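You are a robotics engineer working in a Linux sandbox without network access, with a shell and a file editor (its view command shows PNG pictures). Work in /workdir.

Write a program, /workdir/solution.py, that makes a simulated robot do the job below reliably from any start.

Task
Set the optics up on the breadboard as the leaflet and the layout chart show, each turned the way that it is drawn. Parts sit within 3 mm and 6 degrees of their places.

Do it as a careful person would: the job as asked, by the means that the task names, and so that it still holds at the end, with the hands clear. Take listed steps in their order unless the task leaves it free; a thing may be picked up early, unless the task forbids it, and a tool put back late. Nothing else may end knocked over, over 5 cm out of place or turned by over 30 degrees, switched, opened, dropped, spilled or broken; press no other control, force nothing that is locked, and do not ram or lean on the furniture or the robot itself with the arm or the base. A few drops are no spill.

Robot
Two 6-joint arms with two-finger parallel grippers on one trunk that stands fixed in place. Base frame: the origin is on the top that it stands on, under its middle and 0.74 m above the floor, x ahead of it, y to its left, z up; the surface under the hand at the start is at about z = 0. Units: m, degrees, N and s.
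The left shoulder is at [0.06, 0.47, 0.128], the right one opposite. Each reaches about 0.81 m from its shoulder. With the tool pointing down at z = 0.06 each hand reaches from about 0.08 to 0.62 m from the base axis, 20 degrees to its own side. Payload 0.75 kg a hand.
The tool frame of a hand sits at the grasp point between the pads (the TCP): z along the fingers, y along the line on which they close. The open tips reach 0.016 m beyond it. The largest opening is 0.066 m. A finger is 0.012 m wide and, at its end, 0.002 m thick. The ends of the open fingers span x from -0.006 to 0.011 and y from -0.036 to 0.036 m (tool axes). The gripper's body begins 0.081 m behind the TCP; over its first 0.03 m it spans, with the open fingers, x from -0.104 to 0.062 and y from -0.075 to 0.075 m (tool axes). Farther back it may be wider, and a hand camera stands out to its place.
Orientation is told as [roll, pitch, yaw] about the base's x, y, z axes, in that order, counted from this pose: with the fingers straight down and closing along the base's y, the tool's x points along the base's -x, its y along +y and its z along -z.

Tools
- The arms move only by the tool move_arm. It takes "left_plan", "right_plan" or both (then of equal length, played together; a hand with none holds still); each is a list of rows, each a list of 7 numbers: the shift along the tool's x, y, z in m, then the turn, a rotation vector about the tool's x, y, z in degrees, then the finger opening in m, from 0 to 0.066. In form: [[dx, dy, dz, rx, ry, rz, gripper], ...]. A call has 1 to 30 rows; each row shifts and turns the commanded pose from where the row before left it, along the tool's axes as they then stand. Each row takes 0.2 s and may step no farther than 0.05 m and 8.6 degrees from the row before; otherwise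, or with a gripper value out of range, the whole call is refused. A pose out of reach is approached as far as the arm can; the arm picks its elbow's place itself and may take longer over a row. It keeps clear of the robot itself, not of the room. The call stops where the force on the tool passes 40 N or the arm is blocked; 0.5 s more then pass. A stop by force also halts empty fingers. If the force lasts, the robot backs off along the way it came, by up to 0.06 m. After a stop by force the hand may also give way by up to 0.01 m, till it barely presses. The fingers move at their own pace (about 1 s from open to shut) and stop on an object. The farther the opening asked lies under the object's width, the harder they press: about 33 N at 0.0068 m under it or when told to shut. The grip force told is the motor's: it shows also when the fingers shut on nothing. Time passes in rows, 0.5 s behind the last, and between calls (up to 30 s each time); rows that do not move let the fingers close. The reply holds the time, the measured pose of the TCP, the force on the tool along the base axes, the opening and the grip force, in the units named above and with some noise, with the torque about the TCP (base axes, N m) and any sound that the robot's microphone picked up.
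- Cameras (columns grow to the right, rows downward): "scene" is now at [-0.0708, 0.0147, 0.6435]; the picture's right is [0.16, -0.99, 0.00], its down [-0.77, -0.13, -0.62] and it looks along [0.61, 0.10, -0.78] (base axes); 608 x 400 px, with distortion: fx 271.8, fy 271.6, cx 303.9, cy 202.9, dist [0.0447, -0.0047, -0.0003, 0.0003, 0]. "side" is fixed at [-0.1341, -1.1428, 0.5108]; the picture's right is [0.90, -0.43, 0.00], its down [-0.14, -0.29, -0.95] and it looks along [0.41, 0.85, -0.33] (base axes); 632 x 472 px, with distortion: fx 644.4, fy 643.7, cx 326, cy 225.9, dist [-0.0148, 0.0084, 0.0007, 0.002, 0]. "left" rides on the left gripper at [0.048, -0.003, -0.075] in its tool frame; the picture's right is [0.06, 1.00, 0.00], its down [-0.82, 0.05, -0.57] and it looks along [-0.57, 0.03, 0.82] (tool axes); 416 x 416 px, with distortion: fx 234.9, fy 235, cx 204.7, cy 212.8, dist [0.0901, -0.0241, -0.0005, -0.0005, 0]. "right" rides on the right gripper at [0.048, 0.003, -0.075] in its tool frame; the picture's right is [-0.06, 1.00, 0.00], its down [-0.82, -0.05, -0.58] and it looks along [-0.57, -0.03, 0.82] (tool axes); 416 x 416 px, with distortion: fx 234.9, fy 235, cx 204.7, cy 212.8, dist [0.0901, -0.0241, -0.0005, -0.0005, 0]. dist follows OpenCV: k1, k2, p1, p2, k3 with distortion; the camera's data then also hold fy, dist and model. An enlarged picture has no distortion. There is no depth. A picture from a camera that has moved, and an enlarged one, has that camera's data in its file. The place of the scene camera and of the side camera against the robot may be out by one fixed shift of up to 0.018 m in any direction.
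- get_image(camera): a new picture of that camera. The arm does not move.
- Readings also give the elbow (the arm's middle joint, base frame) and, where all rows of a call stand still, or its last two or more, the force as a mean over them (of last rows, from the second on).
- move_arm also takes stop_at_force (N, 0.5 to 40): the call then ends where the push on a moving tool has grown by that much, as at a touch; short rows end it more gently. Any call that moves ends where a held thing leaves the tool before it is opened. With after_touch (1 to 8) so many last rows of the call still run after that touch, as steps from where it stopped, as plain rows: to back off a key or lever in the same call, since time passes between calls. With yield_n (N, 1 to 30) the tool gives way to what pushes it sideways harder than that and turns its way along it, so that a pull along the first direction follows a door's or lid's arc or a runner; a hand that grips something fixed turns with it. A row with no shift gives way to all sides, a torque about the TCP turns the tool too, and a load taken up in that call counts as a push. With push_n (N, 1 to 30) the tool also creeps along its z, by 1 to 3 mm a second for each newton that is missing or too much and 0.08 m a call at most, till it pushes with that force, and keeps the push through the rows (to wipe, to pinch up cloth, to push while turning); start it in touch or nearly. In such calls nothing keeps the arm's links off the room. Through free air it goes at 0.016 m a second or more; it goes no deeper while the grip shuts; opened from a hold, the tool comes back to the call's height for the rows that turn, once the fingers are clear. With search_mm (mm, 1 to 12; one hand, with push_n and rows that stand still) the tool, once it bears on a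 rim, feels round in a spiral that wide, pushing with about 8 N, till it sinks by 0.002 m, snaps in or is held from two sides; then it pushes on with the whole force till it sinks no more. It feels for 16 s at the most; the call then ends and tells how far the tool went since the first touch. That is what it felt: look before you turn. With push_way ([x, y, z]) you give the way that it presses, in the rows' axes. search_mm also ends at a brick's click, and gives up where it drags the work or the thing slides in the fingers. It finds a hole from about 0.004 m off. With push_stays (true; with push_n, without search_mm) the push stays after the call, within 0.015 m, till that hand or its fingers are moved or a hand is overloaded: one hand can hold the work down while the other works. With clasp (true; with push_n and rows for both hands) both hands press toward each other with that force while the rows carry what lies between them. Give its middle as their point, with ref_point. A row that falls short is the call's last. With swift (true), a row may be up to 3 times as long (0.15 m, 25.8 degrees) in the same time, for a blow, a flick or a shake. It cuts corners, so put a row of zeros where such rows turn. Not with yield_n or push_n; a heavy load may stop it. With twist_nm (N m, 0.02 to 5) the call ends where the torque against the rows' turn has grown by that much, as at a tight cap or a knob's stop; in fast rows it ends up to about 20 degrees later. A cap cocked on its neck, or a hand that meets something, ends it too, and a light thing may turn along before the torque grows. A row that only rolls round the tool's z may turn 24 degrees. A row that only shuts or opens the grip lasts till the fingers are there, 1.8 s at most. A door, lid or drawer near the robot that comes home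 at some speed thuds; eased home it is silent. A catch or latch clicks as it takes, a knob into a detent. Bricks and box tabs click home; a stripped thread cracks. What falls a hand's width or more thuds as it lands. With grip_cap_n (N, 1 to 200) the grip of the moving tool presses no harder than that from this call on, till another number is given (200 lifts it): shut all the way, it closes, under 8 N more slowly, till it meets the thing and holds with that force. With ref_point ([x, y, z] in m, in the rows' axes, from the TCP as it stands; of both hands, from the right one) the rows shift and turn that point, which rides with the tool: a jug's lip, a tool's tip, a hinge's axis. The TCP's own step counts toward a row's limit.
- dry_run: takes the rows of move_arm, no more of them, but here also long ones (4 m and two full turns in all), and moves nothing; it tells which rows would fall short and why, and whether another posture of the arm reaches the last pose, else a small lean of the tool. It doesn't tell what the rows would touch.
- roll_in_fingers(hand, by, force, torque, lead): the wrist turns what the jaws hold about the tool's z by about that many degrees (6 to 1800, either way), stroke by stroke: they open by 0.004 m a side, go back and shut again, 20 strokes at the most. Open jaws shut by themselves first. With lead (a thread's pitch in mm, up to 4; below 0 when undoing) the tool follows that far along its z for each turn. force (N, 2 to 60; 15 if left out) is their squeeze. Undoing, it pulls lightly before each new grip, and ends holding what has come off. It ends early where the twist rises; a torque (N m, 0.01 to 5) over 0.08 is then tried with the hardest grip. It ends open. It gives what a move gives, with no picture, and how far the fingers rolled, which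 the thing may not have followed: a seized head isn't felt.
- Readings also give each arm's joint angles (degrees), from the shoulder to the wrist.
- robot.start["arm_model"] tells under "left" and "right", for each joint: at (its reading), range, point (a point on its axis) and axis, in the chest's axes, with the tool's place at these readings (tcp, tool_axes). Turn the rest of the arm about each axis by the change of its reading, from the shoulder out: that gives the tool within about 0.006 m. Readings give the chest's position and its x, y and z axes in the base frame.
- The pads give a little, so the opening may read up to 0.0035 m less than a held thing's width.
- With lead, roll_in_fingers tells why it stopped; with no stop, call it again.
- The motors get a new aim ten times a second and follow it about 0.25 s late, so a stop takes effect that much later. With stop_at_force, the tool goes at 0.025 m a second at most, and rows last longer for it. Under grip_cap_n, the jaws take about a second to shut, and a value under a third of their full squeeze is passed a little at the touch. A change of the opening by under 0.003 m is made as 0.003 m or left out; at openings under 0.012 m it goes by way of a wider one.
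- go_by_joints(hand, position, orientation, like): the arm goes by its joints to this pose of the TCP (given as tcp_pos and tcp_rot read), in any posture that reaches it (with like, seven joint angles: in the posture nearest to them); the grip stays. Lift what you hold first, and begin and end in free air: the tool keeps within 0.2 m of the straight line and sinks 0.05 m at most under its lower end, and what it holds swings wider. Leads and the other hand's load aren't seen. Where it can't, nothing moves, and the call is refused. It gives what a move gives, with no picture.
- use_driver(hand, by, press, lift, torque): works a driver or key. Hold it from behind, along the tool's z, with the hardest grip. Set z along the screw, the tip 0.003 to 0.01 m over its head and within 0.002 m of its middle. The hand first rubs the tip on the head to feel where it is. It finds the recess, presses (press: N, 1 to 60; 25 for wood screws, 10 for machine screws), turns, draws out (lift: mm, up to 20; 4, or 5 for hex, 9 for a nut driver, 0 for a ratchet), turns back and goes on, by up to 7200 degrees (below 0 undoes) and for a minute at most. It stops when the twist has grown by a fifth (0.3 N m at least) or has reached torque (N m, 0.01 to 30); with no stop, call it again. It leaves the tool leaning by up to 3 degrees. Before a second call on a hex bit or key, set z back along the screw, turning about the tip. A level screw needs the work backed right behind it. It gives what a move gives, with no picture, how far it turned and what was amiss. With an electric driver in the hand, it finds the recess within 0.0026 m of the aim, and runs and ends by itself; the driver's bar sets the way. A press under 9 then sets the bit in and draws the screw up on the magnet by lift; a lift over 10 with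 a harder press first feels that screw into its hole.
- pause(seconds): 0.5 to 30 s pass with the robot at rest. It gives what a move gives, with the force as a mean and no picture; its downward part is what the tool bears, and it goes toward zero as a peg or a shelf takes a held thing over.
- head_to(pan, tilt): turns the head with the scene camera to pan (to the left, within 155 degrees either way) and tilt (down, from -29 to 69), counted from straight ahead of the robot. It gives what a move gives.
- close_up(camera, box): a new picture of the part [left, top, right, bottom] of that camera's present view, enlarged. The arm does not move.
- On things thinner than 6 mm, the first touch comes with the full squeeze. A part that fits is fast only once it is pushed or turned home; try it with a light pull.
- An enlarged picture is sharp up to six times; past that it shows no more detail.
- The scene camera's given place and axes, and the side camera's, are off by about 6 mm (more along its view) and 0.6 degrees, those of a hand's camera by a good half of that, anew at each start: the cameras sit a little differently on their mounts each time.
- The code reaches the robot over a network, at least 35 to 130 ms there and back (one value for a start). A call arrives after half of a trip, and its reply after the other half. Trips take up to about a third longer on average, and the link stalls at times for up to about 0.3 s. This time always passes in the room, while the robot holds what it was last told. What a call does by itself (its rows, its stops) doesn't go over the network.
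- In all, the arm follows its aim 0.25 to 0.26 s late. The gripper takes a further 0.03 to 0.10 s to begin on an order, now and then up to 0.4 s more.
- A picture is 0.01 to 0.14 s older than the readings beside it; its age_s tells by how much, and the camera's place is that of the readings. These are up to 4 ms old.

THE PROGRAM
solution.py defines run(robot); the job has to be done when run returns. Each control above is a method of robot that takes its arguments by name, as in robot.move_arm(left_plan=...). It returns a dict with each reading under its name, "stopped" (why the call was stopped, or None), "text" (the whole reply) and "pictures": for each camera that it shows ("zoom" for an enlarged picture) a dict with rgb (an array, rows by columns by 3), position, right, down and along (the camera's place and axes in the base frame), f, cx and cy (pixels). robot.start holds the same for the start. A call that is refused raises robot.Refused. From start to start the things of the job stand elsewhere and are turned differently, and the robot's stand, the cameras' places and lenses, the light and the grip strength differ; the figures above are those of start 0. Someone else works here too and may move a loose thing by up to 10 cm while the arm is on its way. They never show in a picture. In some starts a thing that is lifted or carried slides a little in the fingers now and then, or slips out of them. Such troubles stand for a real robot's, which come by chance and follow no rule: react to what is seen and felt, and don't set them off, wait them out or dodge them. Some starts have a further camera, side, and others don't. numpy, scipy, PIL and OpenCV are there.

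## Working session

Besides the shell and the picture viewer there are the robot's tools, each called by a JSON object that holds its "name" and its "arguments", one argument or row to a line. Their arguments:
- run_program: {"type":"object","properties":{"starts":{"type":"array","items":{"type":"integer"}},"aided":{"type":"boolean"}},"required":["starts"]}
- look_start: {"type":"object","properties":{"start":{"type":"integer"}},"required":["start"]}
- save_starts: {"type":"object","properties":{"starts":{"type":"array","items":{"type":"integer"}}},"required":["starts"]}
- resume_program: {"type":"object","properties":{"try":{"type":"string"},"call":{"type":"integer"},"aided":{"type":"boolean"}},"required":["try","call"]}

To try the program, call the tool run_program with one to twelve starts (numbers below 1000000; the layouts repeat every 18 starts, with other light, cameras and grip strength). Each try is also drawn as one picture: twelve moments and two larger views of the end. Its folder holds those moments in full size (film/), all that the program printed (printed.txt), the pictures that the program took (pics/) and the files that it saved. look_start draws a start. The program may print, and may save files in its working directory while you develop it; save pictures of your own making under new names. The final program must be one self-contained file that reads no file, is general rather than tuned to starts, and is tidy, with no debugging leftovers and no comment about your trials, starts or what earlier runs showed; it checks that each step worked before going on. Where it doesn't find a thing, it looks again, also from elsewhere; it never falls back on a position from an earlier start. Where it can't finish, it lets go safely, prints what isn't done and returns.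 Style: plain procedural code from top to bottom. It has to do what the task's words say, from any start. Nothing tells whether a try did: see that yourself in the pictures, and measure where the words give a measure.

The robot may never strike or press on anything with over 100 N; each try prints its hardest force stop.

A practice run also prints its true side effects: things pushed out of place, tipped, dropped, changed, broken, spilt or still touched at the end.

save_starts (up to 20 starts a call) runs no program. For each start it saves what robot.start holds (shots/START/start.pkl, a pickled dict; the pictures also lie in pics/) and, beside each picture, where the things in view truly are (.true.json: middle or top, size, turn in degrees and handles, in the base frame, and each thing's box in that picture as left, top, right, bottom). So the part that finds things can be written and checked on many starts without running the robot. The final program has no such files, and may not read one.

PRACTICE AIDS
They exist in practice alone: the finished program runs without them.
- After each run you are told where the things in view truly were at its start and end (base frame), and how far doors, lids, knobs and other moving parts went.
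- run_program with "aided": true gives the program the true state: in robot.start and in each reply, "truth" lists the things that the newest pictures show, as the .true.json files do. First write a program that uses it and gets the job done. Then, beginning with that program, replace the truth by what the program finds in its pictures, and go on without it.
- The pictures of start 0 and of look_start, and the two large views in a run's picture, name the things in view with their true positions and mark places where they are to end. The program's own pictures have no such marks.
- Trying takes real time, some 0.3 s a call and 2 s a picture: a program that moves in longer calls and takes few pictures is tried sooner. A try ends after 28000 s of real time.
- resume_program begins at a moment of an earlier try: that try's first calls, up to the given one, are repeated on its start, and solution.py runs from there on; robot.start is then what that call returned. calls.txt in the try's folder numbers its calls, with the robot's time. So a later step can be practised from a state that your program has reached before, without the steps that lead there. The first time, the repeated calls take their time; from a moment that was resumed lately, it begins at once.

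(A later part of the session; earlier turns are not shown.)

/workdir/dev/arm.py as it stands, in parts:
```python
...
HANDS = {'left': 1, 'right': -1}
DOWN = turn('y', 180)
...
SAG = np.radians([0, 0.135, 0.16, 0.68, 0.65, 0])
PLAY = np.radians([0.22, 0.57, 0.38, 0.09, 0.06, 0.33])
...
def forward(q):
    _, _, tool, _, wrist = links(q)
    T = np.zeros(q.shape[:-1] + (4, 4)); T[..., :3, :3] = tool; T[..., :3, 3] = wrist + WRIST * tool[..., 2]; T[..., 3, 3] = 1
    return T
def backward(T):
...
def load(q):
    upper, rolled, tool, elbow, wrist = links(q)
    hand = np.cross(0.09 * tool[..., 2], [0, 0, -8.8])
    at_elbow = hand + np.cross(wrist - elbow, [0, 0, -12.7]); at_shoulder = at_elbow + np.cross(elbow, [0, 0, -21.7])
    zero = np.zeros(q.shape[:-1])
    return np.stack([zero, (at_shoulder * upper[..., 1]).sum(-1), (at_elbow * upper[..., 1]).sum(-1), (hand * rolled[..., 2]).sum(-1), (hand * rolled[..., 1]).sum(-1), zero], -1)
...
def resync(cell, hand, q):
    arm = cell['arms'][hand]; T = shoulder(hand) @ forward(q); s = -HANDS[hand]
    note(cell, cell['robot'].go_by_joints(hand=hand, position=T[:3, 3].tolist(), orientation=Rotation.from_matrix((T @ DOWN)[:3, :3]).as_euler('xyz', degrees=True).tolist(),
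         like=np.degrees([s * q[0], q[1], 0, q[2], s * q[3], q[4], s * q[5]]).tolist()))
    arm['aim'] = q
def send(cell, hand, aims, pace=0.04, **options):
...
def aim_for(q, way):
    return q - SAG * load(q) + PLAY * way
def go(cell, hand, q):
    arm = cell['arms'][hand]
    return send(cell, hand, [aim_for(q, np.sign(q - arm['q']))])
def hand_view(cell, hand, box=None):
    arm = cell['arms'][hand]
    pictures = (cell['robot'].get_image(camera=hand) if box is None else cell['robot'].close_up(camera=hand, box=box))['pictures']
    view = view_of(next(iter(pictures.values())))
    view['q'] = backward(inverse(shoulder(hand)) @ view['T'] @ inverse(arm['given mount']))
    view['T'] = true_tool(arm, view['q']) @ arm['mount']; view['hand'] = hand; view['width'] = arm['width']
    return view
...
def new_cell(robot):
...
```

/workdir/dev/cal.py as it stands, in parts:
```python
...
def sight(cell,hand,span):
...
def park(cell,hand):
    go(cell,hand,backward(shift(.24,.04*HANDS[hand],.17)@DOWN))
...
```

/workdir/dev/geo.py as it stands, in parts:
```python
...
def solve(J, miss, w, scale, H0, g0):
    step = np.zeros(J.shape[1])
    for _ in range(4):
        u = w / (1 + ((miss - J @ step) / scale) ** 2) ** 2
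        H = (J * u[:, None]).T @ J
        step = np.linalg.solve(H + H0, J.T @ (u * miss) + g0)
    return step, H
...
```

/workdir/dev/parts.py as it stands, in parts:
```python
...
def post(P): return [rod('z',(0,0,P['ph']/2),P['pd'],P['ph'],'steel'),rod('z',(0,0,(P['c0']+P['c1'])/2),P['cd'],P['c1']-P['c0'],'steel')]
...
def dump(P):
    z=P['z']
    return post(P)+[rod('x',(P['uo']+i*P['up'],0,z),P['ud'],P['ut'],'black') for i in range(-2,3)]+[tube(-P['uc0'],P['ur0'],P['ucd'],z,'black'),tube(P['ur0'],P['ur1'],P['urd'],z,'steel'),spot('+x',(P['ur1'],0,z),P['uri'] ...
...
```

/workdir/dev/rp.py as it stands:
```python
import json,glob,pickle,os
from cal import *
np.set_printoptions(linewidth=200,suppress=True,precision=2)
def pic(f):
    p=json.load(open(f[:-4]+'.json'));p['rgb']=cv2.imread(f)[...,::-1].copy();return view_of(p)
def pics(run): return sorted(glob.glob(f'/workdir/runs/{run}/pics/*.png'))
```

View /workdir/start0/pics/000_scene.png

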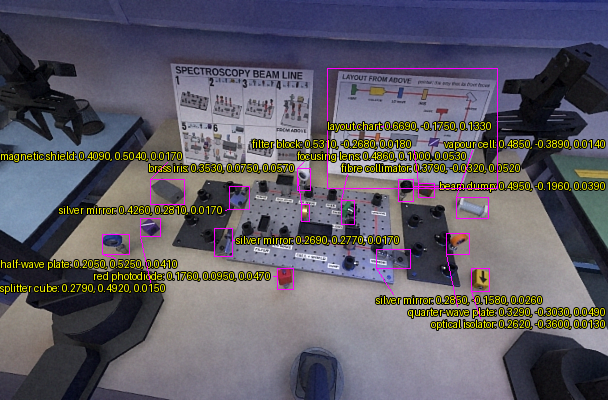

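View /workdir/start0/pics/000_side.png

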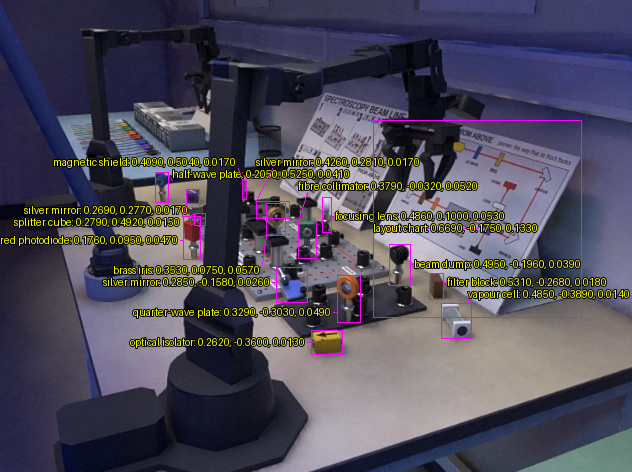

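```bash
mkdir -p /workdir/src && cd /workdir/src && cat > a_geo.py <<'EOF'
"""Sets the optics up on the breadboard, step by step as the leaflet shows.

The program carries shape models of the bench and of the parts. It fits them to the camera pictures, plans
collision-free pick-and-place moves among them, and checks every move by sight.

Lengths are in metres, except in the model tables, which are in millimetres. Poses are 4 x 4 matrices in the
frame of the breadboard: the origin is on the table under its middle, x points away from the robot, y to the left.
"""
from functools import lru_cache

import cv2
import numpy as np
from scipy import ndimage
from scipy.optimize import least_squares
from scipy.spatial import ConvexHull, cKDTree
from scipy.spatial.transform import Rotation

MM = 0.001


# ---------------------------------------------------------------------------------------------------- poses

def pose(rotation, place=(0, 0, 0)):
    """A pose, or a stack of poses, from rotation matrices and places."""
    T = np.zeros(np.broadcast_shapes(np.shape(rotation)[:-2], np.shape(place)[:-1]) + (4, 4))
    T[..., :3, :3], T[..., :3, 3], T[..., 3, 3] = rotation, place, 1
    return T


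def shift(x=0.0, y=0.0, z=0.0):
    return pose(np.eye(3), np.stack(np.broadcast_arrays(x, y, z), -1))


def spin(axis, radians):
    """Rotation matrices about the axis 'x', 'y' or 'z'."""
    k = 'xyz'.index(axis)
    i, j = (k + 1) % 3, (k + 2) % 3
    R = np.zeros(np.shape(radians) + (3, 3))
    R[..., k, k] = 1
    R[..., i, i] = R[..., j, j] = np.cos(radians)
    R[..., j, i], R[..., i, j] = np.sin(radians), -np.sin(radians)
    return R


def turn(axis, degrees):
    return pose(spin(axis, np.radians(degrees)))


def inverse(T):
    R = np.swapaxes(T[..., :3, :3], -1, -2)
    return pose(R, -(R @ T[..., :3, 3:])[..., 0])


def carry(T, points):
    """The points (a table, or a single one) as the pose or poses carry them."""
    place = T[..., :3, 3] if np.ndim(points) == 1 else T[..., None, :3, 3]
    return points @ np.swapaxes(T[..., :3, :3], -1, -2) + place


def nudge(step):
    """The pose that belongs to a shift and a rotation vector."""
    return pose(Rotation.from_rotvec(step[..., 3:]).as_matrix(), step[..., :3])


def gap(A, B):
    """The shift and the rotation vector that lead from A to B, in the axes of A."""
    D = inverse(A) @ B
    return np.concatenate([D[..., :3, 3], Rotation.from_matrix(D[..., :3, :3]).as_rotvec()], -1)


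def length(vectors):
    return np.linalg.norm(vectors, axis=-1)


def unit(vectors):
    return vectors / (length(vectors)[..., None] + 1e-12)


def lattice(*axes):
    """All combinations of the given values, one in each row."""
    return np.stack(np.meshgrid(*axes, indexing='ij'), -1).reshape(-1, len(axes))


def spread(reach, step):
    """Values from -reach to reach, zero among them."""
    count = round(reach / step)
    return np.arange(-count, count + 1) * step


def directions(count):
    """Unit vectors spread evenly over the sphere."""
    k = np.arange(count) + 0.5
    z, around = 1 - 2 * k / count, k * np.pi * (3 - 5 ** 0.5)
    return np.c_[np.sqrt(1 - z * z) * np.cos(around), np.sqrt(1 - z * z) * np.sin(around), z]


def heading(way):
    """Poses whose z axis points along the given directions."""
    return pose(spin('z', np.arctan2(way[..., 1], way[..., 0])) @ spin('y', np.arccos(unit(way)[..., 2])))


def stack(poses):
    return poses.reshape(-1, 4, 4)
EOF
cat > b_shapes.py <<'EOF'
from a_geo import *


# --------------------------------------------------------------------------------------------------- shapes
# A model is made of pieces: convex solids, and flat marks that are painted on them.

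FAR = 0.05


def solid(corners, paint):
    return dict(points=np.array(corners, float) * MM, paint=paint, facing=None)


def box(centre, size, paint, chamfer=0.0):
    signs = lattice((-1, 1), (-1, 1), (-1, 1))
    corners = np.concatenate([signs * (np.array(size) / 2 - chamfer * (1 - row)) for row in np.eye(3)])
    return solid(np.unique(corners, axis=0) + centre, paint)


def circle(axis, centre, diameter, sides):
    angles = (np.arange(sides) + 0.5) * 2 * np.pi / sides
    radius = diameter / 2 * (1 + (np.pi / sides) ** 2 / 3)
    rim = np.c_[np.zeros(sides), radius * np.cos(angles), radius * np.sin(angles)]
    return np.roll(rim, 'xyz'.index(axis), axis=1) + centre


def rod(axis, centre, diameter, span, paint, sides=20):
    along = np.eye(3)['xyz'.index(axis)] * span / 2
    rim = circle(axis, centre, diameter, sides)
    return solid(np.r_[rim - along, rim + along], paint)


def mark(outline, facing, paint):
    return dict(points=np.array(outline, float) * MM, paint=paint, facing=np.array(facing, float))


def spot(axis, side, centre, diameter, paint, sides=16):
    return mark(circle(axis, centre, diameter, sides), side * np.eye(3)['xyz'.index(axis)], paint)


def patch(x, y, z, dx, dy, paint):
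    corners = [[x + a * dx / 2, y + b * dy / 2, z] for a, b in ((-1, -1), (1, -1), (1, 1), (-1, 1))]
    return mark(corners, (0, 0, 1), paint)


def edges_of(pieces, spacing):
    """Points along all edges, each with the edge's direction and the normals of the faces beside it."""
    lines = []
    for piece in pieces:
        points, facing = piece['points'], piece['facing']
        if facing is not None:
            lines += [np.r_[a, b, facing, facing] for a, b in zip(points, np.roll(points, -1, 0))]
            continue
        hull = ConvexHull(points)
        normal = hull.equations[:, :3]
        for i, (corners, beside) in enumerate(zip(hull.simplices, hull.neighbors)):
            for c, j in enumerate(beside):
                if j > i and normal[i] @ normal[j] < 0.9999:
                    lines.append(np.r_[points[np.delete(corners, c)].ravel(), normal[i], normal[j]])
    start, end, left, right = np.split(np.array(lines), 4, axis=1)
    count = np.maximum(1, np.round(length(end - start) / spacing)).astype(int)
    k = np.repeat(np.arange(len(count)), count)
    along = np.concatenate([(np.arange(n) + 0.5) / n for n in count])
    bend = (left * right).sum(1)[k]
    painted = bend > 0.99999
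    return dict(at=start[k] + along[:, None] * (end - start)[k], way=unit(end - start)[k], left=left[k],
                right=right[k], sharp=painted | (bend < 0.75), lift=left[k] * painted[:, None] * 0.0015,
                weight=(length(end - start) / count / MM)[k])


def skin_of(pieces, spacing):
    """Points scattered over all faces, each with its normal, its paint and the area that it stands for."""
    random = np.random.default_rng(0)
    at, normal, paint = np.zeros((0, 3)), np.zeros((0, 3)), np.zeros(0, str)
    for piece in pieces:
        points = piece['points']
        if piece['facing'] is None:
            hull = ConvexHull(points)
            triangles, facing = points[hull.simplices], hull.equations[:, :3]
        else:
            triangles = np.stack([points, np.roll(points, 1, 0), 0 * points + points.mean(0)], 1)
            facing = np.tile(piece['facing'], (len(points), 1))
        area = np.cumsum(length(np.cross(triangles[:, 1] - triangles[:, 0], triangles[:, 2] - triangles[:, 0]))) / 2
        k = np.searchsorted(area, np.arange(spacing ** 2 / 2, area[-1], spacing ** 2))
        new = np.einsum('ij,ijk->ik', random.dirichlet(np.ones(3), len(k)), triangles[k])
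        keep = np.ones(len(at), bool)
        if piece['facing'] is not None:
            outline = ConvexHull(np.r_[points - 0.002 * piece['facing'], points + 0.002 * piece['facing']])
            keep = (at @ outline.equations[:, :3].T + outline.equations[:, 3]).max(1) > 0
        at, normal = np.r_[at[keep], new], np.r_[normal[keep], facing[k]]
        paint = np.r_[paint[keep], [piece['paint']] * len(k)]
    return dict(at=at, normal=normal, paint=paint, weight=(spacing / MM) ** 2)


def distance_grid(solids, faces, step):
    """Signed distances to the solids on a grid that reaches FAR beyond them."""
    corners = np.concatenate(solids)
    origin = corners.min(0) - FAR
    grid = np.full(np.ceil((corners.max(0) + FAR - origin) / step).astype(int) + 1, FAR, 'f4')
    for points, planes in zip(solids, faces):
        first = ((points.min(0) - origin) / step).astype(int) - 4
        last = ((points.max(0) - origin) / step).astype(int) + 6
        x, y, z = np.ix_(*[origin[i] + step * np.arange(first[i], last[i]) for i in range(3)])
        block = grid[tuple(map(slice, first, last))]
        away = np.full(block.shape, -FAR)
        for a, b, c, d in planes:
            np.maximum(away, a * x + b * y + (c * z + d), out=away)
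        np.minimum(block, away, out=block)
    rough = ndimage.distance_transform_edt(grid > step / 2) * step
    return dict(grid=np.where(rough > 2.5 * step, rough, grid).clip(None, FAR).astype('f4'), origin=origin, step=step)


def build(pieces, spacing=0.002):
    """Everything that seeing and planning need to know about a shape."""
    solids = [piece['points'] for piece in pieces if piece['facing'] is None]
    faces = [np.unique(ConvexHull(points).equations.round(6) + 0.0, axis=0) for points in solids]
    corners = np.concatenate(solids)
    centre = (corners.min(0) + corners.max(0)) / 2
    middles = np.array([points.mean(0) for points in solids])
    return dict(pieces=pieces, faces=faces, middles=middles, corners=corners, centre=centre,
                radii=np.array([length(points - middle).max() for points, middle in zip(solids, middles)]),
                radius=length(corners - centre).max(), edges=edges_of(pieces, spacing),
                skin=skin_of(pieces, 1.5 * spacing), **distance_grid(solids, faces, spacing))


def distance(model, points):
    """How far points in the model's frame lie outside it, up to FAR."""
    cells = (points - model['origin']) / model['step']
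    within = ((cells > 0) & (cells < np.array(model['grid'].shape) - 1)).all(-1)
    away = np.full(within.shape, FAR)
    away[within] = ndimage.map_coordinates(model['grid'], cells[within].T, order=1, prefilter=False)
    return away


def shadowed(model, points, eye):
    """Which points the model's solids hide from the eye, all in the model's frame."""
    hidden = np.zeros(len(points), bool)
    rays, toward = eye - points, eye - model['middles']
    near = length(toward) ** 2 - (unit(rays) @ toward.T) ** 2 < model['radii'] ** 2
    for i in np.flatnonzero(near.any(0)):
        k, planes = np.flatnonzero(near[:, i] & ~hidden), model['faces'][i]
        slope = rays[k] @ planes[:, :3].T + 1e-12
        t = -(points[k] @ planes[:, :3].T + planes[:, 3] + 1e-4) / slope
        hidden[k] = np.where(slope < 0, t, 0).max(1).clip(0) < np.where(slope > 0, t, 1).min(1).clip(None, 1)
    return hidden
EOF
cd /workdir/dev; export OMP_NUM_THREADS=1 OPENBLAS_NUM_THREADS=1; python3 - <<'EOF'
import pickle,json,glob,collections,numpy as np
I,P=pickle.load(open('/tmp/inst5.pkl','rb'))
print({k:round(float(v),1) for k,v in P.items()})
d=collections.defaultdict(list)
for s in range(18):
    th={}
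    for f in glob.glob(f'/workdir/shots/{s}/pics/*.true.json'):
        for t in json.load(open(f))['things']: th[str(t['centre'])]=t
    for t in th.values():
        d[t['name']].append(t.get('tilt',0))
    if s==0: print([t for t in th.values() if t['size'][0]>.2 or t['size'][1]>.2], [t for t in th.values() if 'mirror' in t['name']][0])
for k,v in d.items(): print(k,len(v),sorted(round(x) for x in v if x>2))
EOF
```

```text
{'pd': 12.4, 'ph': 43.0, 'cd': 20.8, 'c0': 22.8, 'c1': 27.2, 'z': 62.0, 'rd': 37.1, 'rt': 11.9, 'bd': 24.0, 'bt': 13.0, 'bi': 20.0, 'rfx': 11.0, 'rfy': 13.5, 'rf0': 41.8, 'pind': 3.7, 'pin1': 89.2, 'fx': 12.0, 'fy': 34.0, 'fz': 32.2, 'fc': 2.7, 'fbd': 17.7, 'fb1': 17.7, 'fbi': 9.7, 'fkd': 9.0, 'fk1': 15.6, 'fo': 0.0, 'dx': 20.0, 'dy': 30.0, 'd0': 42.1, 'd1': 82.0, 'dc': 2.0, 'do': -2.0, 'drd': 20.7, 'dr1': 13.0, 'dri': 11.5, 'dpd': 7.8, 'dp1': 92.6, 'ud': 30.8, 'ut': 1.9, 'up': 5.0, 'uo': -1.0, 'ucd': 21.6, 'uc0': 15.8, 'urd': 21.6, 'ur0': 10.0, 'ur1': 16.9, 'uri': 11.5, 'ufx': 13.8, 'ufy': 12.1, 'mb0': -14.5, 'mb1': -6.5, 'mf0': -5.2, 'mf1': 2.2, 'mby': 38.0, 'mbz': 40.0, 'mfy': 36.0, 'mfz': 34.2, 'mc': 1.8, 'mz': 61.9, 'mkd': 11.4, 'mk0': 18.5, 'mk1': 25.3, 'mky': 12.0, 'mkz': 12.0, 'mrd': 29.7, 'mr1': 3.2, 'mri': 25.0, 'mpx': 19.6, 'mpy': 16.0, 'mp0': 41.6, 'mpo': -4.2, 'ix': 40.1, 'iy': 26.1, 'iz': 26.1, 'ic': 1.5, 'ird': 12.1, 'ir1': 23.0, 'iri': 5.0, 'a0': -16.9, 'a1': 1.8, 'a2': 17.0, 'aw': 2.8, 'ah': 8.9, 'c': 30.0, 'cc': 1.5, 'cdisc': 16.8, 'cl': 18.0, 'cw': 1.8, 'vx': 70.1, 'vy': 26.2, 'vt': 8.0, 'vd': 24.8, 'vdisc': 17.6, 'vc': -0.3, 'sx': 82.6, 'sy': 40.4, 'sz': 32.8, 'sd': 8.2, 'sdz': 14.1, 'bx': 16.0, 'by': 36.0, 'bc': 1.5, 'bdisc': 23.1}
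[{'name': 'layout chart', 'centre': [0.669, -0.175, 0.133], 'size': [0.42, 0.193, 0.265], 'yaw': -90.0, 'tilt': 0, 'foot_top_z': [0.0, 0.265]}] {'name': 'silver mirror', 'centre': [0.426, 0.281, 0.017], 'size': [0.038, 0.036, 0.082], 'yaw': -103.0, 'tilt': 91, 'foot_top_z': [-0.008, 0.043]}
fibre collimator 18 []
half-wave plate 18 [78]
brass iris 18 [95, 95]
silver mirror 54 [71, 71, 80, 86, 90, 90, 90, 90, 90, 90, 90, 90, 90, 90, 90, 90, 90, 90, 91, 91, 92, 92, 92, 93, 94, 94, 99, 99, 99, 99, 99, 99, 99, 99, 99, 99, 99, 99, 99, 99, 99, 99, 99, 99, 99, 99, 99, 101, 109, 111, 115, 116, 116, 143]
quarter-wave plate 18 []
focusing lens 18 []
red photodiode 18 [90]
beam dump 18 [82]
optical isolator 18 []
splitter cube 18 []
vapour cell 18 []
magnetic shield 18 []
filter block 18 []
layout chart 10 []
leaflet 8 []
```

```bash
cd /workdir; ls -la src; wc -l src/*.py
```

```text
total 20
drwxr-xr-x 2 agent agent 4096 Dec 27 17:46 .
drwxr-xr-x 8 agent agent 4096 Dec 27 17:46 ..
-rw-r--r-- 1 agent agent 3383 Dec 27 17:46 a_geo.py
-rw-r--r-- 1 agent agent 7238 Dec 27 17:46 b_shapes.py
  103 src/a_geo.py
  145 src/b_shapes.py
  248 total
```

```bash
cd /workdir/src && cat > c_models.py <<'EOF'
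from b_shapes import *


# -------------------------------------------------------------------------------------- the job and its things

# The leaflet's steps. For each part: its place on the layout chart (mm) and the way that it faces (degrees).
STEPS = [
    [('iris', 100, -40, 90), ('half-wave plate', 100, 30, 90), ('isolator', 100, 100, -90),
     ('fibre collimator', 100, 170, -90)],
    [('lens', 0, -100, 0), ('photodiode', 52, -100, 180), ('mirror', 100, -170, 135), ('mirror', -55, -170, 45)],
    [('quarter-wave plate', -55, 75, 90), ('filter', -55, 125, 90), ('mirror', -55, 175, -90)],
    [('vapour cell', -55, -8, 90), ('beam dump', -112, -100, 0), ('splitter cube', -55, -100, 0)],
    [('shield', -55, -8, 90)],
]
RINGS = {'iris': 'brass', 'half-wave plate': 'blue', 'quarter-wave plate': 'orange', 'lens': 'white'}
POSTED = [*RINGS, 'fibre collimator', 'photodiode', 'mirror', 'beam dump']
TWO_FACED = [*RINGS, 'filter', 'vapour cell', 'splitter cube', 'shield']
TRAY_FLOOR = {'isolator': 68.6, 'filter': 63.7, 'splitter cube': 66.7, 'vapour cell': 67.7, 'shield': 67.6}

BOARD, RACK, HOLDER, COLLAR = 12.7, 7.6, 29.1, 22.8
# Post holders: place, height of the plate under them, and the way that the thumbscrew points.
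HOLDERS = ([(x, y, BOARD, 1, 0) for x, y in
            ((100, 170), (100, 30), (100, -40), (100, -170), (-55, -170), (-55, 75), (-55, 175))]
           + [(x, -100, BOARD, 0, -1) for x in (52, 0, -112)]
           + [(44 * i, y - 35 * (-1) ** i, RACK, 0, (-1) ** i) for y in (-305, 305) for i in range(-2, 3)])
# Trays: place, height of the rim, size.
TRAYS = [(100, 100, 74.6, 31.4, 46.9, 10), (-55, 125, 69.8, 42, 22, 10), (-55, -100, 72.7, 36, 36.2, 10),
         (-55, -8, 72.8, 33.6, 76.1, 5.2)]
LABELS = [(71.2, 170.4, 35.4), (71.2, 100.2, 52.7), (71.2, 30.2, 52.7), (71.2, -39.8, 29.8), (64.3, -178, 41.2),
          (48.1, -61.9, 35.4), (0.3, -64, 29.8), (-26.6, -135.8, 29.8), (-83.7, 175.3, 41.2), (-83.7, 74.2, 52.7),
          (-90.7, -174.1, 41.2), (-102.7, 124.4, 41.2), (-102.7, -4.8, 81.8), (-119.7, -64, 29.8)]
BEAM_LINES = [(100.2, 0, 3, 340), (-54.8, 2.5, 3, 345), (22.5, -170, 155, 3), (-31, -100, 162, 3)]


def bench_pieces():
    """The breadboard and the two racks, with their holders, trays and markings."""
    pieces = [box((0, 0, BOARD / 2), (280, 420, BOARD), 'steel', 0.8), box((-55, -8, 66.1), (42.6, 85, 3), 'black')]
    pieces += [box((0, y, RACK / 2), (240, 120, RACK), 'dark', 0.8) for y in (-305, 305)]
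    for x, y, z, a, b in HOLDERS:
        pieces += [rod('z', (x, y, z + 2), 30, 4, 'steel'), rod('z', (x, y, z + HOLDER / 2), 24.3, HOLDER, 'black'),
                   spot('z', 1, (x, y, z + HOLDER - 0.3), 13.3, 'hollow'),
                   rod('x' if a else 'y', (x + a * 18.9, y + b * 18.9, z + 17.8), 10.6, 5.3, 'black', 8)]
    for x, y, z, dx, dy, dz in TRAYS:
        pieces += [rod('z', (x, y, BOARD + 1.7), 30.4, 3.4, 'steel'),
                   rod('z', (x, y, (BOARD + z - 6) / 2), 24.3, z - 6 - BOARD, 'steel'),
                   box((x, y, z - dz / 2), (dx, dy, dz), 'black'), patch(x, y, z, dx - 3.4, dy - 3.4, 'hollow')]
    pieces += [patch(x, y, BOARD, 12, width, 'white') for x, y, width in LABELS]
    pieces += [patch(x, y, BOARD, dx, dy, 'red') for x, y, dx, dy in BEAM_LINES]
    for x, y in lattice(np.arange(-112.5, 113, 25), np.arange(-187.5, 188, 25)):
        uncovered = all(abs(x - a) > 10 or abs(y - b) > width / 2 + 4 for a, b, width in LABELS)
        if uncovered and all(np.hypot(x - holder[0], y - holder[1]) > 18 for holder in HOLDERS):
            pieces.append(spot('z', 1, (x, y, BOARD), 5.15, 'black', 8))
    return pieces


def both_ends(x, z, diameter, paint):
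    return [spot('x', side, (side * x, 0, z), diameter, paint) for side in (1, -1)]


def head_pieces(kind):
    """What sits on top of a part's post."""
    if kind in RINGS:
        lever = [rod('z', (0, 0, 83.6), 3.7, 11.2, 'steel', 8)] if kind == 'iris' else []
        return [rod('x', (0, 0, 62), 37.1, 11.9, RINGS[kind], 28), box((0, 0, 43.8), (11, 13.5, 4), RINGS[kind]),
                *both_ends(5.95, 62, 24, 'glass'), *lever]
    if kind == 'fibre collimator':
        return [box((0, 0, 62), (12, 34, 32.2), 'green', 2.7), rod('x', (8.85, 0, 62), 17.7, 17.7, 'steel'),
                spot('x', 1, (17.7, 0, 62), 9.7, 'glass'), rod('x', (-7.8, 0, 62), 9, 15.6, 'black', 8)]
    if kind == 'photodiode':
        return [box((-2, 0, 62), (20, 30, 40), 'red', 2), rod('x', (6.5, 0, 62), 20.7, 13, 'steel'),
                spot('x', 1, (13, 0, 62), 11.5, 'black'), rod('z', (-2, 0, 86.3), 7.8, 12.6, 'steel', 12)]
    if kind == 'beam dump':
        fins = [rod('x', (x, 0, 62), 30.8, 1.9, 'black') for x in range(-11, 10, 5)]
        return [*fins, rod('x', (-2.9, 0, 62), 21.6, 25.8, 'black'), rod('x', (13.45, 0, 62), 21.6, 6.9, 'steel'),
                spot('x', 1, (16.9, 0, 62), 11.5, 'black'), box((0, 0, 46), (13.8, 12.1, 8), 'black')]
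    screws = [piece for s in (12, -12) for piece in
              (rod('x', (-21.9, s, 62 + s), 11.4, 6.8, 'black', 8), rod('x', (-16, s, 62 + s), 4, 5, 'brass', 6))]
    return [box((-10.5, 0, 62), (8, 38, 40), 'steel', 1.8), box((-1.5, 0, 62), (7.4, 36, 34.2), 'steel', 1.8),
            box((-4.2, 0, 43.1), (19.6, 16, 3), 'steel'), rod('x', (1.6, 0, 62), 29.7, 3.2, 'black'),
            spot('x', 1, (3.2, 0, 62), 25, 'glass', 20), *screws]


def part_pieces(kind):
    """A part in its own frame: the origin under its foot, z up, x the way that it faces."""
    if kind in POSTED:
        return [rod('z', (0, 0, 21.5), 12.4, 43, 'steel'), rod('z', (0, 0, 25), 20.8, 4.4, 'steel'), *head_pieces(kind)]
    if kind == 'isolator':
        arrow = [(-16.9, -2.8), (1.8, -2.8), (1.8, -8.9), (17, 0), (1.8, 8.9), (1.8, 2.8), (-16.9, 2.8)]
        return [box((0, 0, 13), (40, 26, 26), 'yellow', 1.5), rod('x', (0, 0, 13), 12.1, 46, 'steel', 12),
                mark([(x, y, 26) for x, y in arrow], (0, 0, 1), 'black')]
    if kind == 'splitter cube':
        diagonal = [(14, -11.5, 30), (-11.5, 14, 30), (-14, 11.5, 30), (11.5, -14, 30)]
        return [box((0, 0, 15), (30, 30, 30), 'purple', 1.5), mark(diagonal, (0, 0, 1), 'white'),
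                *both_ends(15, 15, 16.8, 'black'), *[spot('y', s, (0, 15 * s, 15), 16.8, 'black') for s in (1, -1)]]
    if kind == 'vapour cell':
        caps = [box((x, 0, 13.5), (8, 27, 27), 'white') for x in (31, -31)]
        return [rod('x', (0, 0, 13.5), 24.8, 56, 'glass'), *caps, *both_ends(35, 13.5, 17.6, 'black')]
    if kind == 'filter':
        return [box((0, 0, 18), (16, 36, 36), 'brown', 1.5), *both_ends(8, 18, 23.1, 'glass')]
    return [box((0, 0, 16.4), (82.6, 40.4, 32.8), 'grey'), *both_ends(41.3, 14.1, 8.2, 'black')]


def finger_pieces():
    """One finger in the tool's frame, with its tip at y = 0."""
    sections = [(16.5, -1.8, 8.2, 0, 1.4), (-30, -19.3, 17.4, 4.9, 22.4), (-50, -29, 29, 6, 27), (-62, -29, 29, 6, 27)]
    corners = [(x, y, z) for z, x0, x1, y0, y1 in sections for x in (x0, x1) for y in (y0, y1)]
    return [solid(corners, 'black'), box((0, 16.5, -71.5), (40, 23, 19), 'black')]


@lru_cache(None)
def model_of(kind):
    if kind == 'bench':
        return build(bench_pieces(), 0.0025)
    if kind == 'easel':
        corners = [(x, y, z) for x, z in ((0, 0), (160, 265), (193, 0)) for y in (-210, 210)]
        return build([solid(corners, 'white')], 0.006)
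    if kind == 'arm base':
        return build([rod('z', (0, 0, 6), 216, 12, 'black'), rod('z', (0, 0, 90), 128, 180, 'black'),
                      box((-120, 0, 35), (130, 130, 70), 'black')], 0.006)
    if kind == 'mast':
        return build([rod('z', (0, 0, 35), 100, 70, 'black'), rod('z', (-20, 0, 300), 90, 600, 'black')], 0.006)
    if kind == 'left finger':
        return build(finger_pieces())
    if kind == 'right finger':
        return build([dict(piece, points=piece['points'] * (1, -1, 1)) for piece in finger_pieces()])
    return build(part_pieces(kind))


def body(kind, T, **more):
    """A thing at a pose."""
    return dict(kind=kind, model=model_of(kind), T=T, **more)


def middle_of(thing):
    return carry(thing['T'], thing['model']['centre'])


def plate_height(points):
    """The height of the table, the racks or the board under the points."""
    x, y = np.abs(points[..., 0]) / MM, np.abs(points[..., 1]) / MM
    return (BOARD * ((x < 140) & (y < 210)) + RACK * ((x < 120) & (np.abs(y - 305) < 60))) * MM


def seat_pose(kind, x, y, facing):
    """The pose of a part that is seated in the holder or tray at this place."""
    z = TRAY_FLOOR.get(kind, (BOARD if abs(y) < 210 else RACK) + HOLDER - COLLAR)
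    return shift(x * MM, y * MM, z * MM) @ turn('z', facing)


def twins(kind, T):
    """The poses in which the part looks just as it does in this one."""
    return T @ turn('z', np.array([0, 180] if kind in TWO_FACED else [0]))


@lru_cache(None)
def resting_ways(kind):
    """The directions in a part's frame that can point up when it rests on a flat top, upright first."""
    model = model_of(kind)
    solids = [piece['points'] for piece in model['pieces'] if piece['facing'] is None]
    weight_centre = np.average(model['middles'], axis=0, weights=[ConvexHull(points).volume for points in solids])
    hull = ConvexHull(model['corners'])
    ways = [np.array([0, 0, 1.0])]
    for i in np.argsort(-(hull.equations[:, :3] @ weight_centre + hull.equations[:, 3])):
        down = hull.equations[i, :3]
        shares = np.linalg.lstsq((hull.points[hull.simplices[i]] - weight_centre).T, down, rcond=None)[0]
        if (shares > -0.03 * shares.sum()).all() and max(-down @ way for way in ways) < 0.97:
            ways.append(-down)
    return np.array(ways)


def rested(kind, ways, facings):
    """Poses of a part with these ways up and these turns, its middle over the origin and its lowest point on z = 0."""
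    model = model_of(kind)
    T = stack(turn('z', facings)[None] @ inverse(heading(ways))[:, None]) @ shift(*-model['centre'])
    T[:, 2, 3] -= carry(T, model['corners'])[..., 2].min(1)
    return T
EOF
export OMP_NUM_THREADS=1 OPENBLAS_NUM_THREADS=1; python3 - <<'EOF'
import time
from c_models import *
np.set_printoptions(linewidth=200,suppress=True,precision=2)
for k in ['bench','easel','arm base','mast','left finger']+sorted({p[0] for s in STEPS for p in s}):
    t=time.time();m=model_of(k);print(k,round(time.time()-t,2),m['grid'].shape,len(m['edges']['at']),len(m['skin']['at']),end=' ')
    if k in POSTED or k in TRAY_FLOOR:
        w=resting_ways(k);print([(round(np.degrees(np.arccos(u[2]))),round(np.degrees(np.arctan2(u[1],u[0])))) for u in w],end='')
    print()
EOF
```

```text
bench 2.65 (153, 333, 71) 20524 37811 
easel 0.02 (50, 88, 62) 468 4622 
arm base 0.02 (67, 54, 48) 1224 3088 
mast 0.02 (37, 35, 118) 2440 2727 
left finger 0.04 (80, 65, 100) 654 1527 
beam dump 0.05 (68, 67, 90) 1664 1747 [(0, 0), (82, -90), (82, 90), (79, 0), (79, -124), (79, 124), (78, -180), (78, 38), (78, -38), (180, -180), (147, -180)]
fibre collimator 0.04 (68, 68, 91) 1220 914 [(0, 0), (83, -38), (83, 38), (79, 128), (79, -128), (78, -180), (81, 0), (90, -90), (90, 90), (136, 0), (153, 180), (180, -180)]
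filter 0.02 (59, 69, 69) 392 507 [(0, 0), (90, 0), (90, 180), (180, -180), (90, -90), (90, 90), (45, 90), (135, -90), (45, -90), (135, 90)]
half-wave plate 0.03 (62, 70, 92) 1004 778 [(0, 0), (95, 0), (95, -180), (78, 90), (78, -90), (77, -72), (77, 108), (77, 72), (77, -108), (180, -180)]
iris 0.04 (62, 70, 96) 1068 795 [(0, 0), (95, 0), (95, -180), (78, 90), (78, -90), (77, -72), (77, 108), (77, -108), (77, 72), (180, -180)]
isolator 0.03 (75, 64, 64) 729 796 [(0, 0), (90, 90), (180, 0), (90, -90), (45, 90), (135, 90), (45, -90), (135, -90), (90, -180), (90, 0), (90, 29), (119, 0), (90, 151), (61, 0), (90, -29), (90, -151), (61, -180), (119, 180), (98, 15), (98, 165), (105, -171), (82, -165), (105, -9), (82, 165), (82, -15), (82, 15)]
lens 0.03 (62, 70, 92) 1004 778 [(0, 0), (95, 0), (95, -180), (78, 90), (78, -90), (77, -72), (77, 108), (77, 72), (77, -108), (180, -180)]
mirror 0.04 (69, 70, 92) 1604 1461 [(0, 0), (98, 180), (72, -19), (90, 97), (90, -97)]
photodiode 0.04 (64, 66, 98) 1248 1068 [(0, 0), (90, 0), (90, -180), (90, -90), (90, 90), (90, -124), (90, 124), (180, 0)]
quarter-wave plate 0.03 (62, 70, 92) 1004 778 [(0, 0), (95, 0), (95, -180), (78, 90), (78, -90), (77, -72), (77, 108), (77, 72), (77, -108), (180, -180)]
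shield 0.02 (93, 72, 68) 340 1641 [(0, 0), (180, 0), (90, -90), (90, 90), (90, 0), (90, 180)]
splitter cube 0.02 (66, 66, 66) 528 556 [(0, 0), (180, 0), (90, 0), (90, -180), (90, -90), (90, 90), (135, 0), (135, -90), (135, 180), (135, 90), (90, -135), (90, 45), (90, 135), (90, -45), (45, -90), (45, 0), (45, 180), (45, 90), (125, -45), (55, -45), (55, 45), (55, -135), (125, -135), (125, 45), (125, 135), (55, 135)]
vapour cell 0.02 (86, 65, 65) 960 1115 [(0, 0), (90, 90), (90, -90), (180, 0), (90, 0), (90, 180)]
```

```bash
cd /workdir && python3 - <<'EOF'
import re
s=open('src/c_models.py').read()
a=s.index("    hull = ConvexHull(model['corners'])\n    ways");b=s.index("    return np.array(ways)")
s=s[:a]+'''    flats, others = -ConvexHull(model['corners']).equations[:, :3], directions(2000)
    flat_height, other_height = [((weight_centre - model['corners']) @ ups.T).max(0) for ups in (flats, others)]
    ways = [np.array([0, 0, 1.0])]
    for i in np.argsort(flat_height):
        steady = flat_height[i] <= other_height[others @ flats[i] > 0.98].min()
        if steady and max(flats[i] @ way for way in ways) < 0.97:
            ways.append(flats[i])
'''+s[b:]
open('src/c_models.py','w').write(s)
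s=open('src/b_shapes.py').read().replace('FAR = 0.05','FAR = 0.06');open('src/b_shapes.py','w').write(s)
EOF
cat > solution.py <<'EOF'
import sys,time,pickle; sys.path.insert(0,'/workdir/dev')
from cal import *
np.set_printoptions(linewidth=200,suppress=True,precision=2)
def foot(q): return carry(forward(q),np.array([0,0,.06]))
def run(robot):
    cell=new_cell(robot);L=[];rng=np.random.default_rng(2)
    for hand,arm in cell['arms'].items():
        resync(cell,hand,backward(shift(0,0,.03)@forward(arm['q'])));park(cell,hand)
        s=HANDS[hand]
        for i in range(8):
            r,a=rng.uniform(.25,.52),-s*rng.uniform(50,70);T=turn('z',a)@shift(r,0,.05)@DOWN@turn('y',-rng.uniform(0,25))@turn('z',rng.uniform(-90,90));q=backward(T)
            way=np.sign(backward(shift(0,0,-.02)@T)-q+1e-9)
            def log(k):
                v=hand_view(cell,hand,[0,0,8,8]) if 0 else None
                L.append((hand,i,k,q.copy(),arm['aim'].copy(),arm['q'].copy()))
            go(cell,hand,q-way*np.radians(3))
            centre=q-SAG*load(q)
            if i%2==0:
                aim=aim_for(q,way);send(cell,hand,[aim,aim,aim]);log('come')
                centre=arm['q']-SAG*load(q)+way*PLAY*.3;centre[3:5]=aim[3:5];send(cell,hand,[centre]*2);log('ease')
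                for j in range(6):
                    J=np.stack([(foot(arm['q']+np.eye(6)[k]*1e-4)-foot(arm['q']))[:2]*1e4 for k in (3,4)],1)
                    centre=centre.copy();centre[3:5]+=np.linalg.solve(J,(foot(q)-foot(arm['q']))[:2])*.8
                    send(cell,hand,[centre]*2);log('trim')
            else:
                for j in range(4):
                    amp=PLAY+np.radians(.5)
                    send(cell,hand,[centre+way*amp*g for g in (1.2,-1.1,1,-.9,.8,-.7,.6,-.5,.4,-.3,.2,0,0)]);log('dither')
                    centre=centre+(q-arm['q'])*.6
        park(cell,hand)
    pickle.dump(L,open('D.pkl','wb'))
EOF
```

```text
(no output)
```

{"name": "run_program", "arguments": {
  "starts": [8]
}}

```text
start 8: the program ran to its end; ended at 213 s after 118 calls; force stops 0; side effects: none; picture: runs/010_start8/film.png
truly, at the start (base frame, m): fibre collimator middle [0.5, -0.483, 0.039], turned 111.0 degrees; half-wave plate middle [0.521, 0.152, 0.041], turned -36.0 degrees; brass iris middle [0.23, -0.15, 0.057], turned -47.0 degrees; silver mirror middle [0.498, 0.283, 0.016], turned 173.0 degrees; silver mirror middle [0.531, -0.137, 0.017], turned -162.0 degrees; silver mirror middle [0.368, 0.028, 0.029], turned -135.0 degrees; quarter-wave plate middle [0.197, -0.435, 0.041], turned -29.0 degrees; focusing lens middle [0.319, 0.197, 0.053], turned 14.0 degrees; red photodiode middle [0.408, 0.406, 0.047], turned 68.0 degrees; beam dump middle [0.457, -0.121, 0.052], turned -163.0 degrees; optical isolator middle [0.358, -0.448, 0.013], turned 139.0 degrees; splitter cube middle [0.464, 0.474, 0.015], turned -117.0 degrees; vapour cell middle [0.523, -0.379, 0.014], turned 65.0 degrees; magnetic shield middle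 [0.325, 0.468, 0.017], turned -48.0 degrees; filter block middle [0.264, -0.418, 0.018], turned -97.0 degrees; layout chart middle [0.669, -0.225, 0.133], turned -90.0 degrees
truly, at the end (base frame, m): fibre collimator middle [0.5, -0.483, 0.039], turned 111.0 degrees; half-wave plate middle [0.521, 0.152, 0.041], turned -36.0 degrees; brass iris middle [0.23, -0.15, 0.057], turned -47.0 degrees; silver mirror middle [0.498, 0.283, 0.016], turned 173.0 degrees; silver mirror middle [0.531, -0.137, 0.017], turned -162.0 degrees; silver mirror middle [0.368, 0.028, 0.029], turned -135.0 degrees; quarter-wave plate middle [0.197, -0.435, 0.041], turned -29.0 degrees; focusing lens middle [0.319, 0.197, 0.053], turned 14.0 degrees; red photodiode middle [0.408, 0.406, 0.047], turned 68.0 degrees; beam dump middle [0.457, -0.121, 0.052], turned -163.0 degrees; optical isolator middle [0.358, -0.448, 0.013], turned 139.0 degrees; splitter cube middle [0.464, 0.474, 0.015], turned -117.0 degrees; vapour cell middle [0.523, -0.379, 0.014], turned 65.0 degrees; magnetic shield middle [0.325, 0.468, 0.017], turned -48.0 degrees; filter block middle [0.264, -0.418, 0.018], turned -97.0 degrees
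```

```bash
cd /workdir/dev; export OMP_NUM_THREADS=1 OPENBLAS_NUM_THREADS=1; python3 - <<'EOF'
from rp import *
def foot(q): return carry(forward(q),np.array([0,0,.06]))
L=pickle.load(open('../runs/010_start8/D.pkl','rb'))
import itertools
for k,g in itertools.groupby(L,lambda l:l[:2]):
    g=list(g)
    print(k,g[-1][2],'lat',np.array([np.linalg.norm((foot(l[5])-foot(l[3]))[:2])*1e3 for l in g]).round(1),'z',np.array([(foot(l[5])-foot(l[3]))[2]*1e3 for l in g]).round(1)[[0,-1]], np.degrees(g[0][5]-g[0][3]).round(2) if g[0][2]=='dither' else '')
g=[l for l in L if l[:2]==('left',2)]
for l in g: print(l[2],np.degrees(l[4]-l[3]+SAG*load(l[3])),np.degrees(l[5]-l[3]))
EOF
```

```text
('left', 0) trim lat [1.9 2.7 0.6 0.3 0.2 0.2 0.2 0.2] z [-0.7 -2.4] 
('left', 1) dither lat [0.5 0.5 1.6 1.2] z [-0.1 -1.7] [ 0.07 -0.02  0.05 -0.01 -0.1  -0.09]
('left', 2) trim lat [1.8 2.5 1.8 1.2 1.  0.9 0.6 1. ] z [ 0.4 -0.7] 
('left', 3) dither lat [0.8 1.3 1.5 1.4] z [ 0.4 -1.6] [ 0.06  0.14 -0.23 -0.14  0.1  -0.02]
('left', 4) trim lat [1.1 1.7 1.7 1.3 2.3 0.6 0.4 0.3] z [2.  1.5] 
('left', 5) dither lat [1.3 2.5 1.2 1. ] z [-0.7 -0.5] [-0.18  0.27 -0.12  0.16 -0.13 -0.04]
('left', 6) trim lat [1.3 2.2 1.6 1.2 0.2 0.2 0.3 0.4] z [-0.9 -1.6] 
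('left', 7) dither lat [0.4 0.6 1.8 0.4] z [0.1 0.1] [ 0.02  0.16 -0.17  0.05  0.15 -0.05]
('right', 0) trim lat [1.9 2.8 2.1 1.9 2.5 1.1 0.4 0.3] z [ 0.2 -0.5] 
('right', 1) dither lat [1.3 1.6 0.9 1.7] z [1.  1.2] [ 0.13  0.11 -0.3  -0.09  0.11  0.19]
('right', 2) trim lat [1.1 1.5 0.8 2.4 0.7 0.9 1.5 1.4] z [1.9 2.9] 
('right', 3) dither lat [1.1 0.5 1.3 3.1] z [ 0.1 -1. ] [ 0.12  0.12 -0.19  0.    0.07  0.21]
('right', 4) trim lat [2.  2.7 1.7 1.7 0.7 0.6 0.6 0.5] z [-0.5 -2.4] 
('right', 5) dither lat [0.4 0.6 1.1 0.3] z [-1.2 -0.6] [-0.    0.04  0.16  0.05 -0.1   0.17]
('right', 6) trim lat [0.5 1.1 1.1 0.9 0.9 0.7 2.5 1.7] z [1.5 1.6] 
('right', 7) dither lat [1.6 0.4 0.3 0.2] z [ 0.9 -0.4] [ 0.05  0.15 -0.27  0.07 -0.01  0.04]
come [ 0.22  0.57  0.38  0.09 -0.06  0.33] [-0.18  0.34 -0.41  0.17  0.1  -0.3 ]
ease [-0.12  0.52 -0.29  0.09 -0.06 -0.2 ] [-0.2   0.38 -0.4   0.22 -0.07 -0.32]
trim [-0.12  0.52 -0.29  0.15  0.39 -0.2 ] [-0.26  0.46 -0.46 -0.    0.34 -0.36]
trim [-0.12  0.52 -0.29  0.45  0.56 -0.2 ] [-0.23  0.46 -0.48  0.57  0.41 -0.28]
trim [-0.12  0.52 -0.29  0.26  0.69 -0.2 ] [-0.18  0.53 -0.48  0.35  0.79 -0.31]
trim [-0.12  0.52 -0.29  0.19  0.53 -0.2 ] [-0.19  0.55 -0.5   0.35  0.79 -0.32]
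trim [-0.12  0.52 -0.29  0.13  0.38 -0.2 ] [-0.18  0.51 -0.45  0.1   0.55 -0.23]
trim [-0.12  0.52 -0.29  0.26  0.37 -0.2 ] [-0.2   0.47 -0.39  0.1   0.31 -0.23]
```

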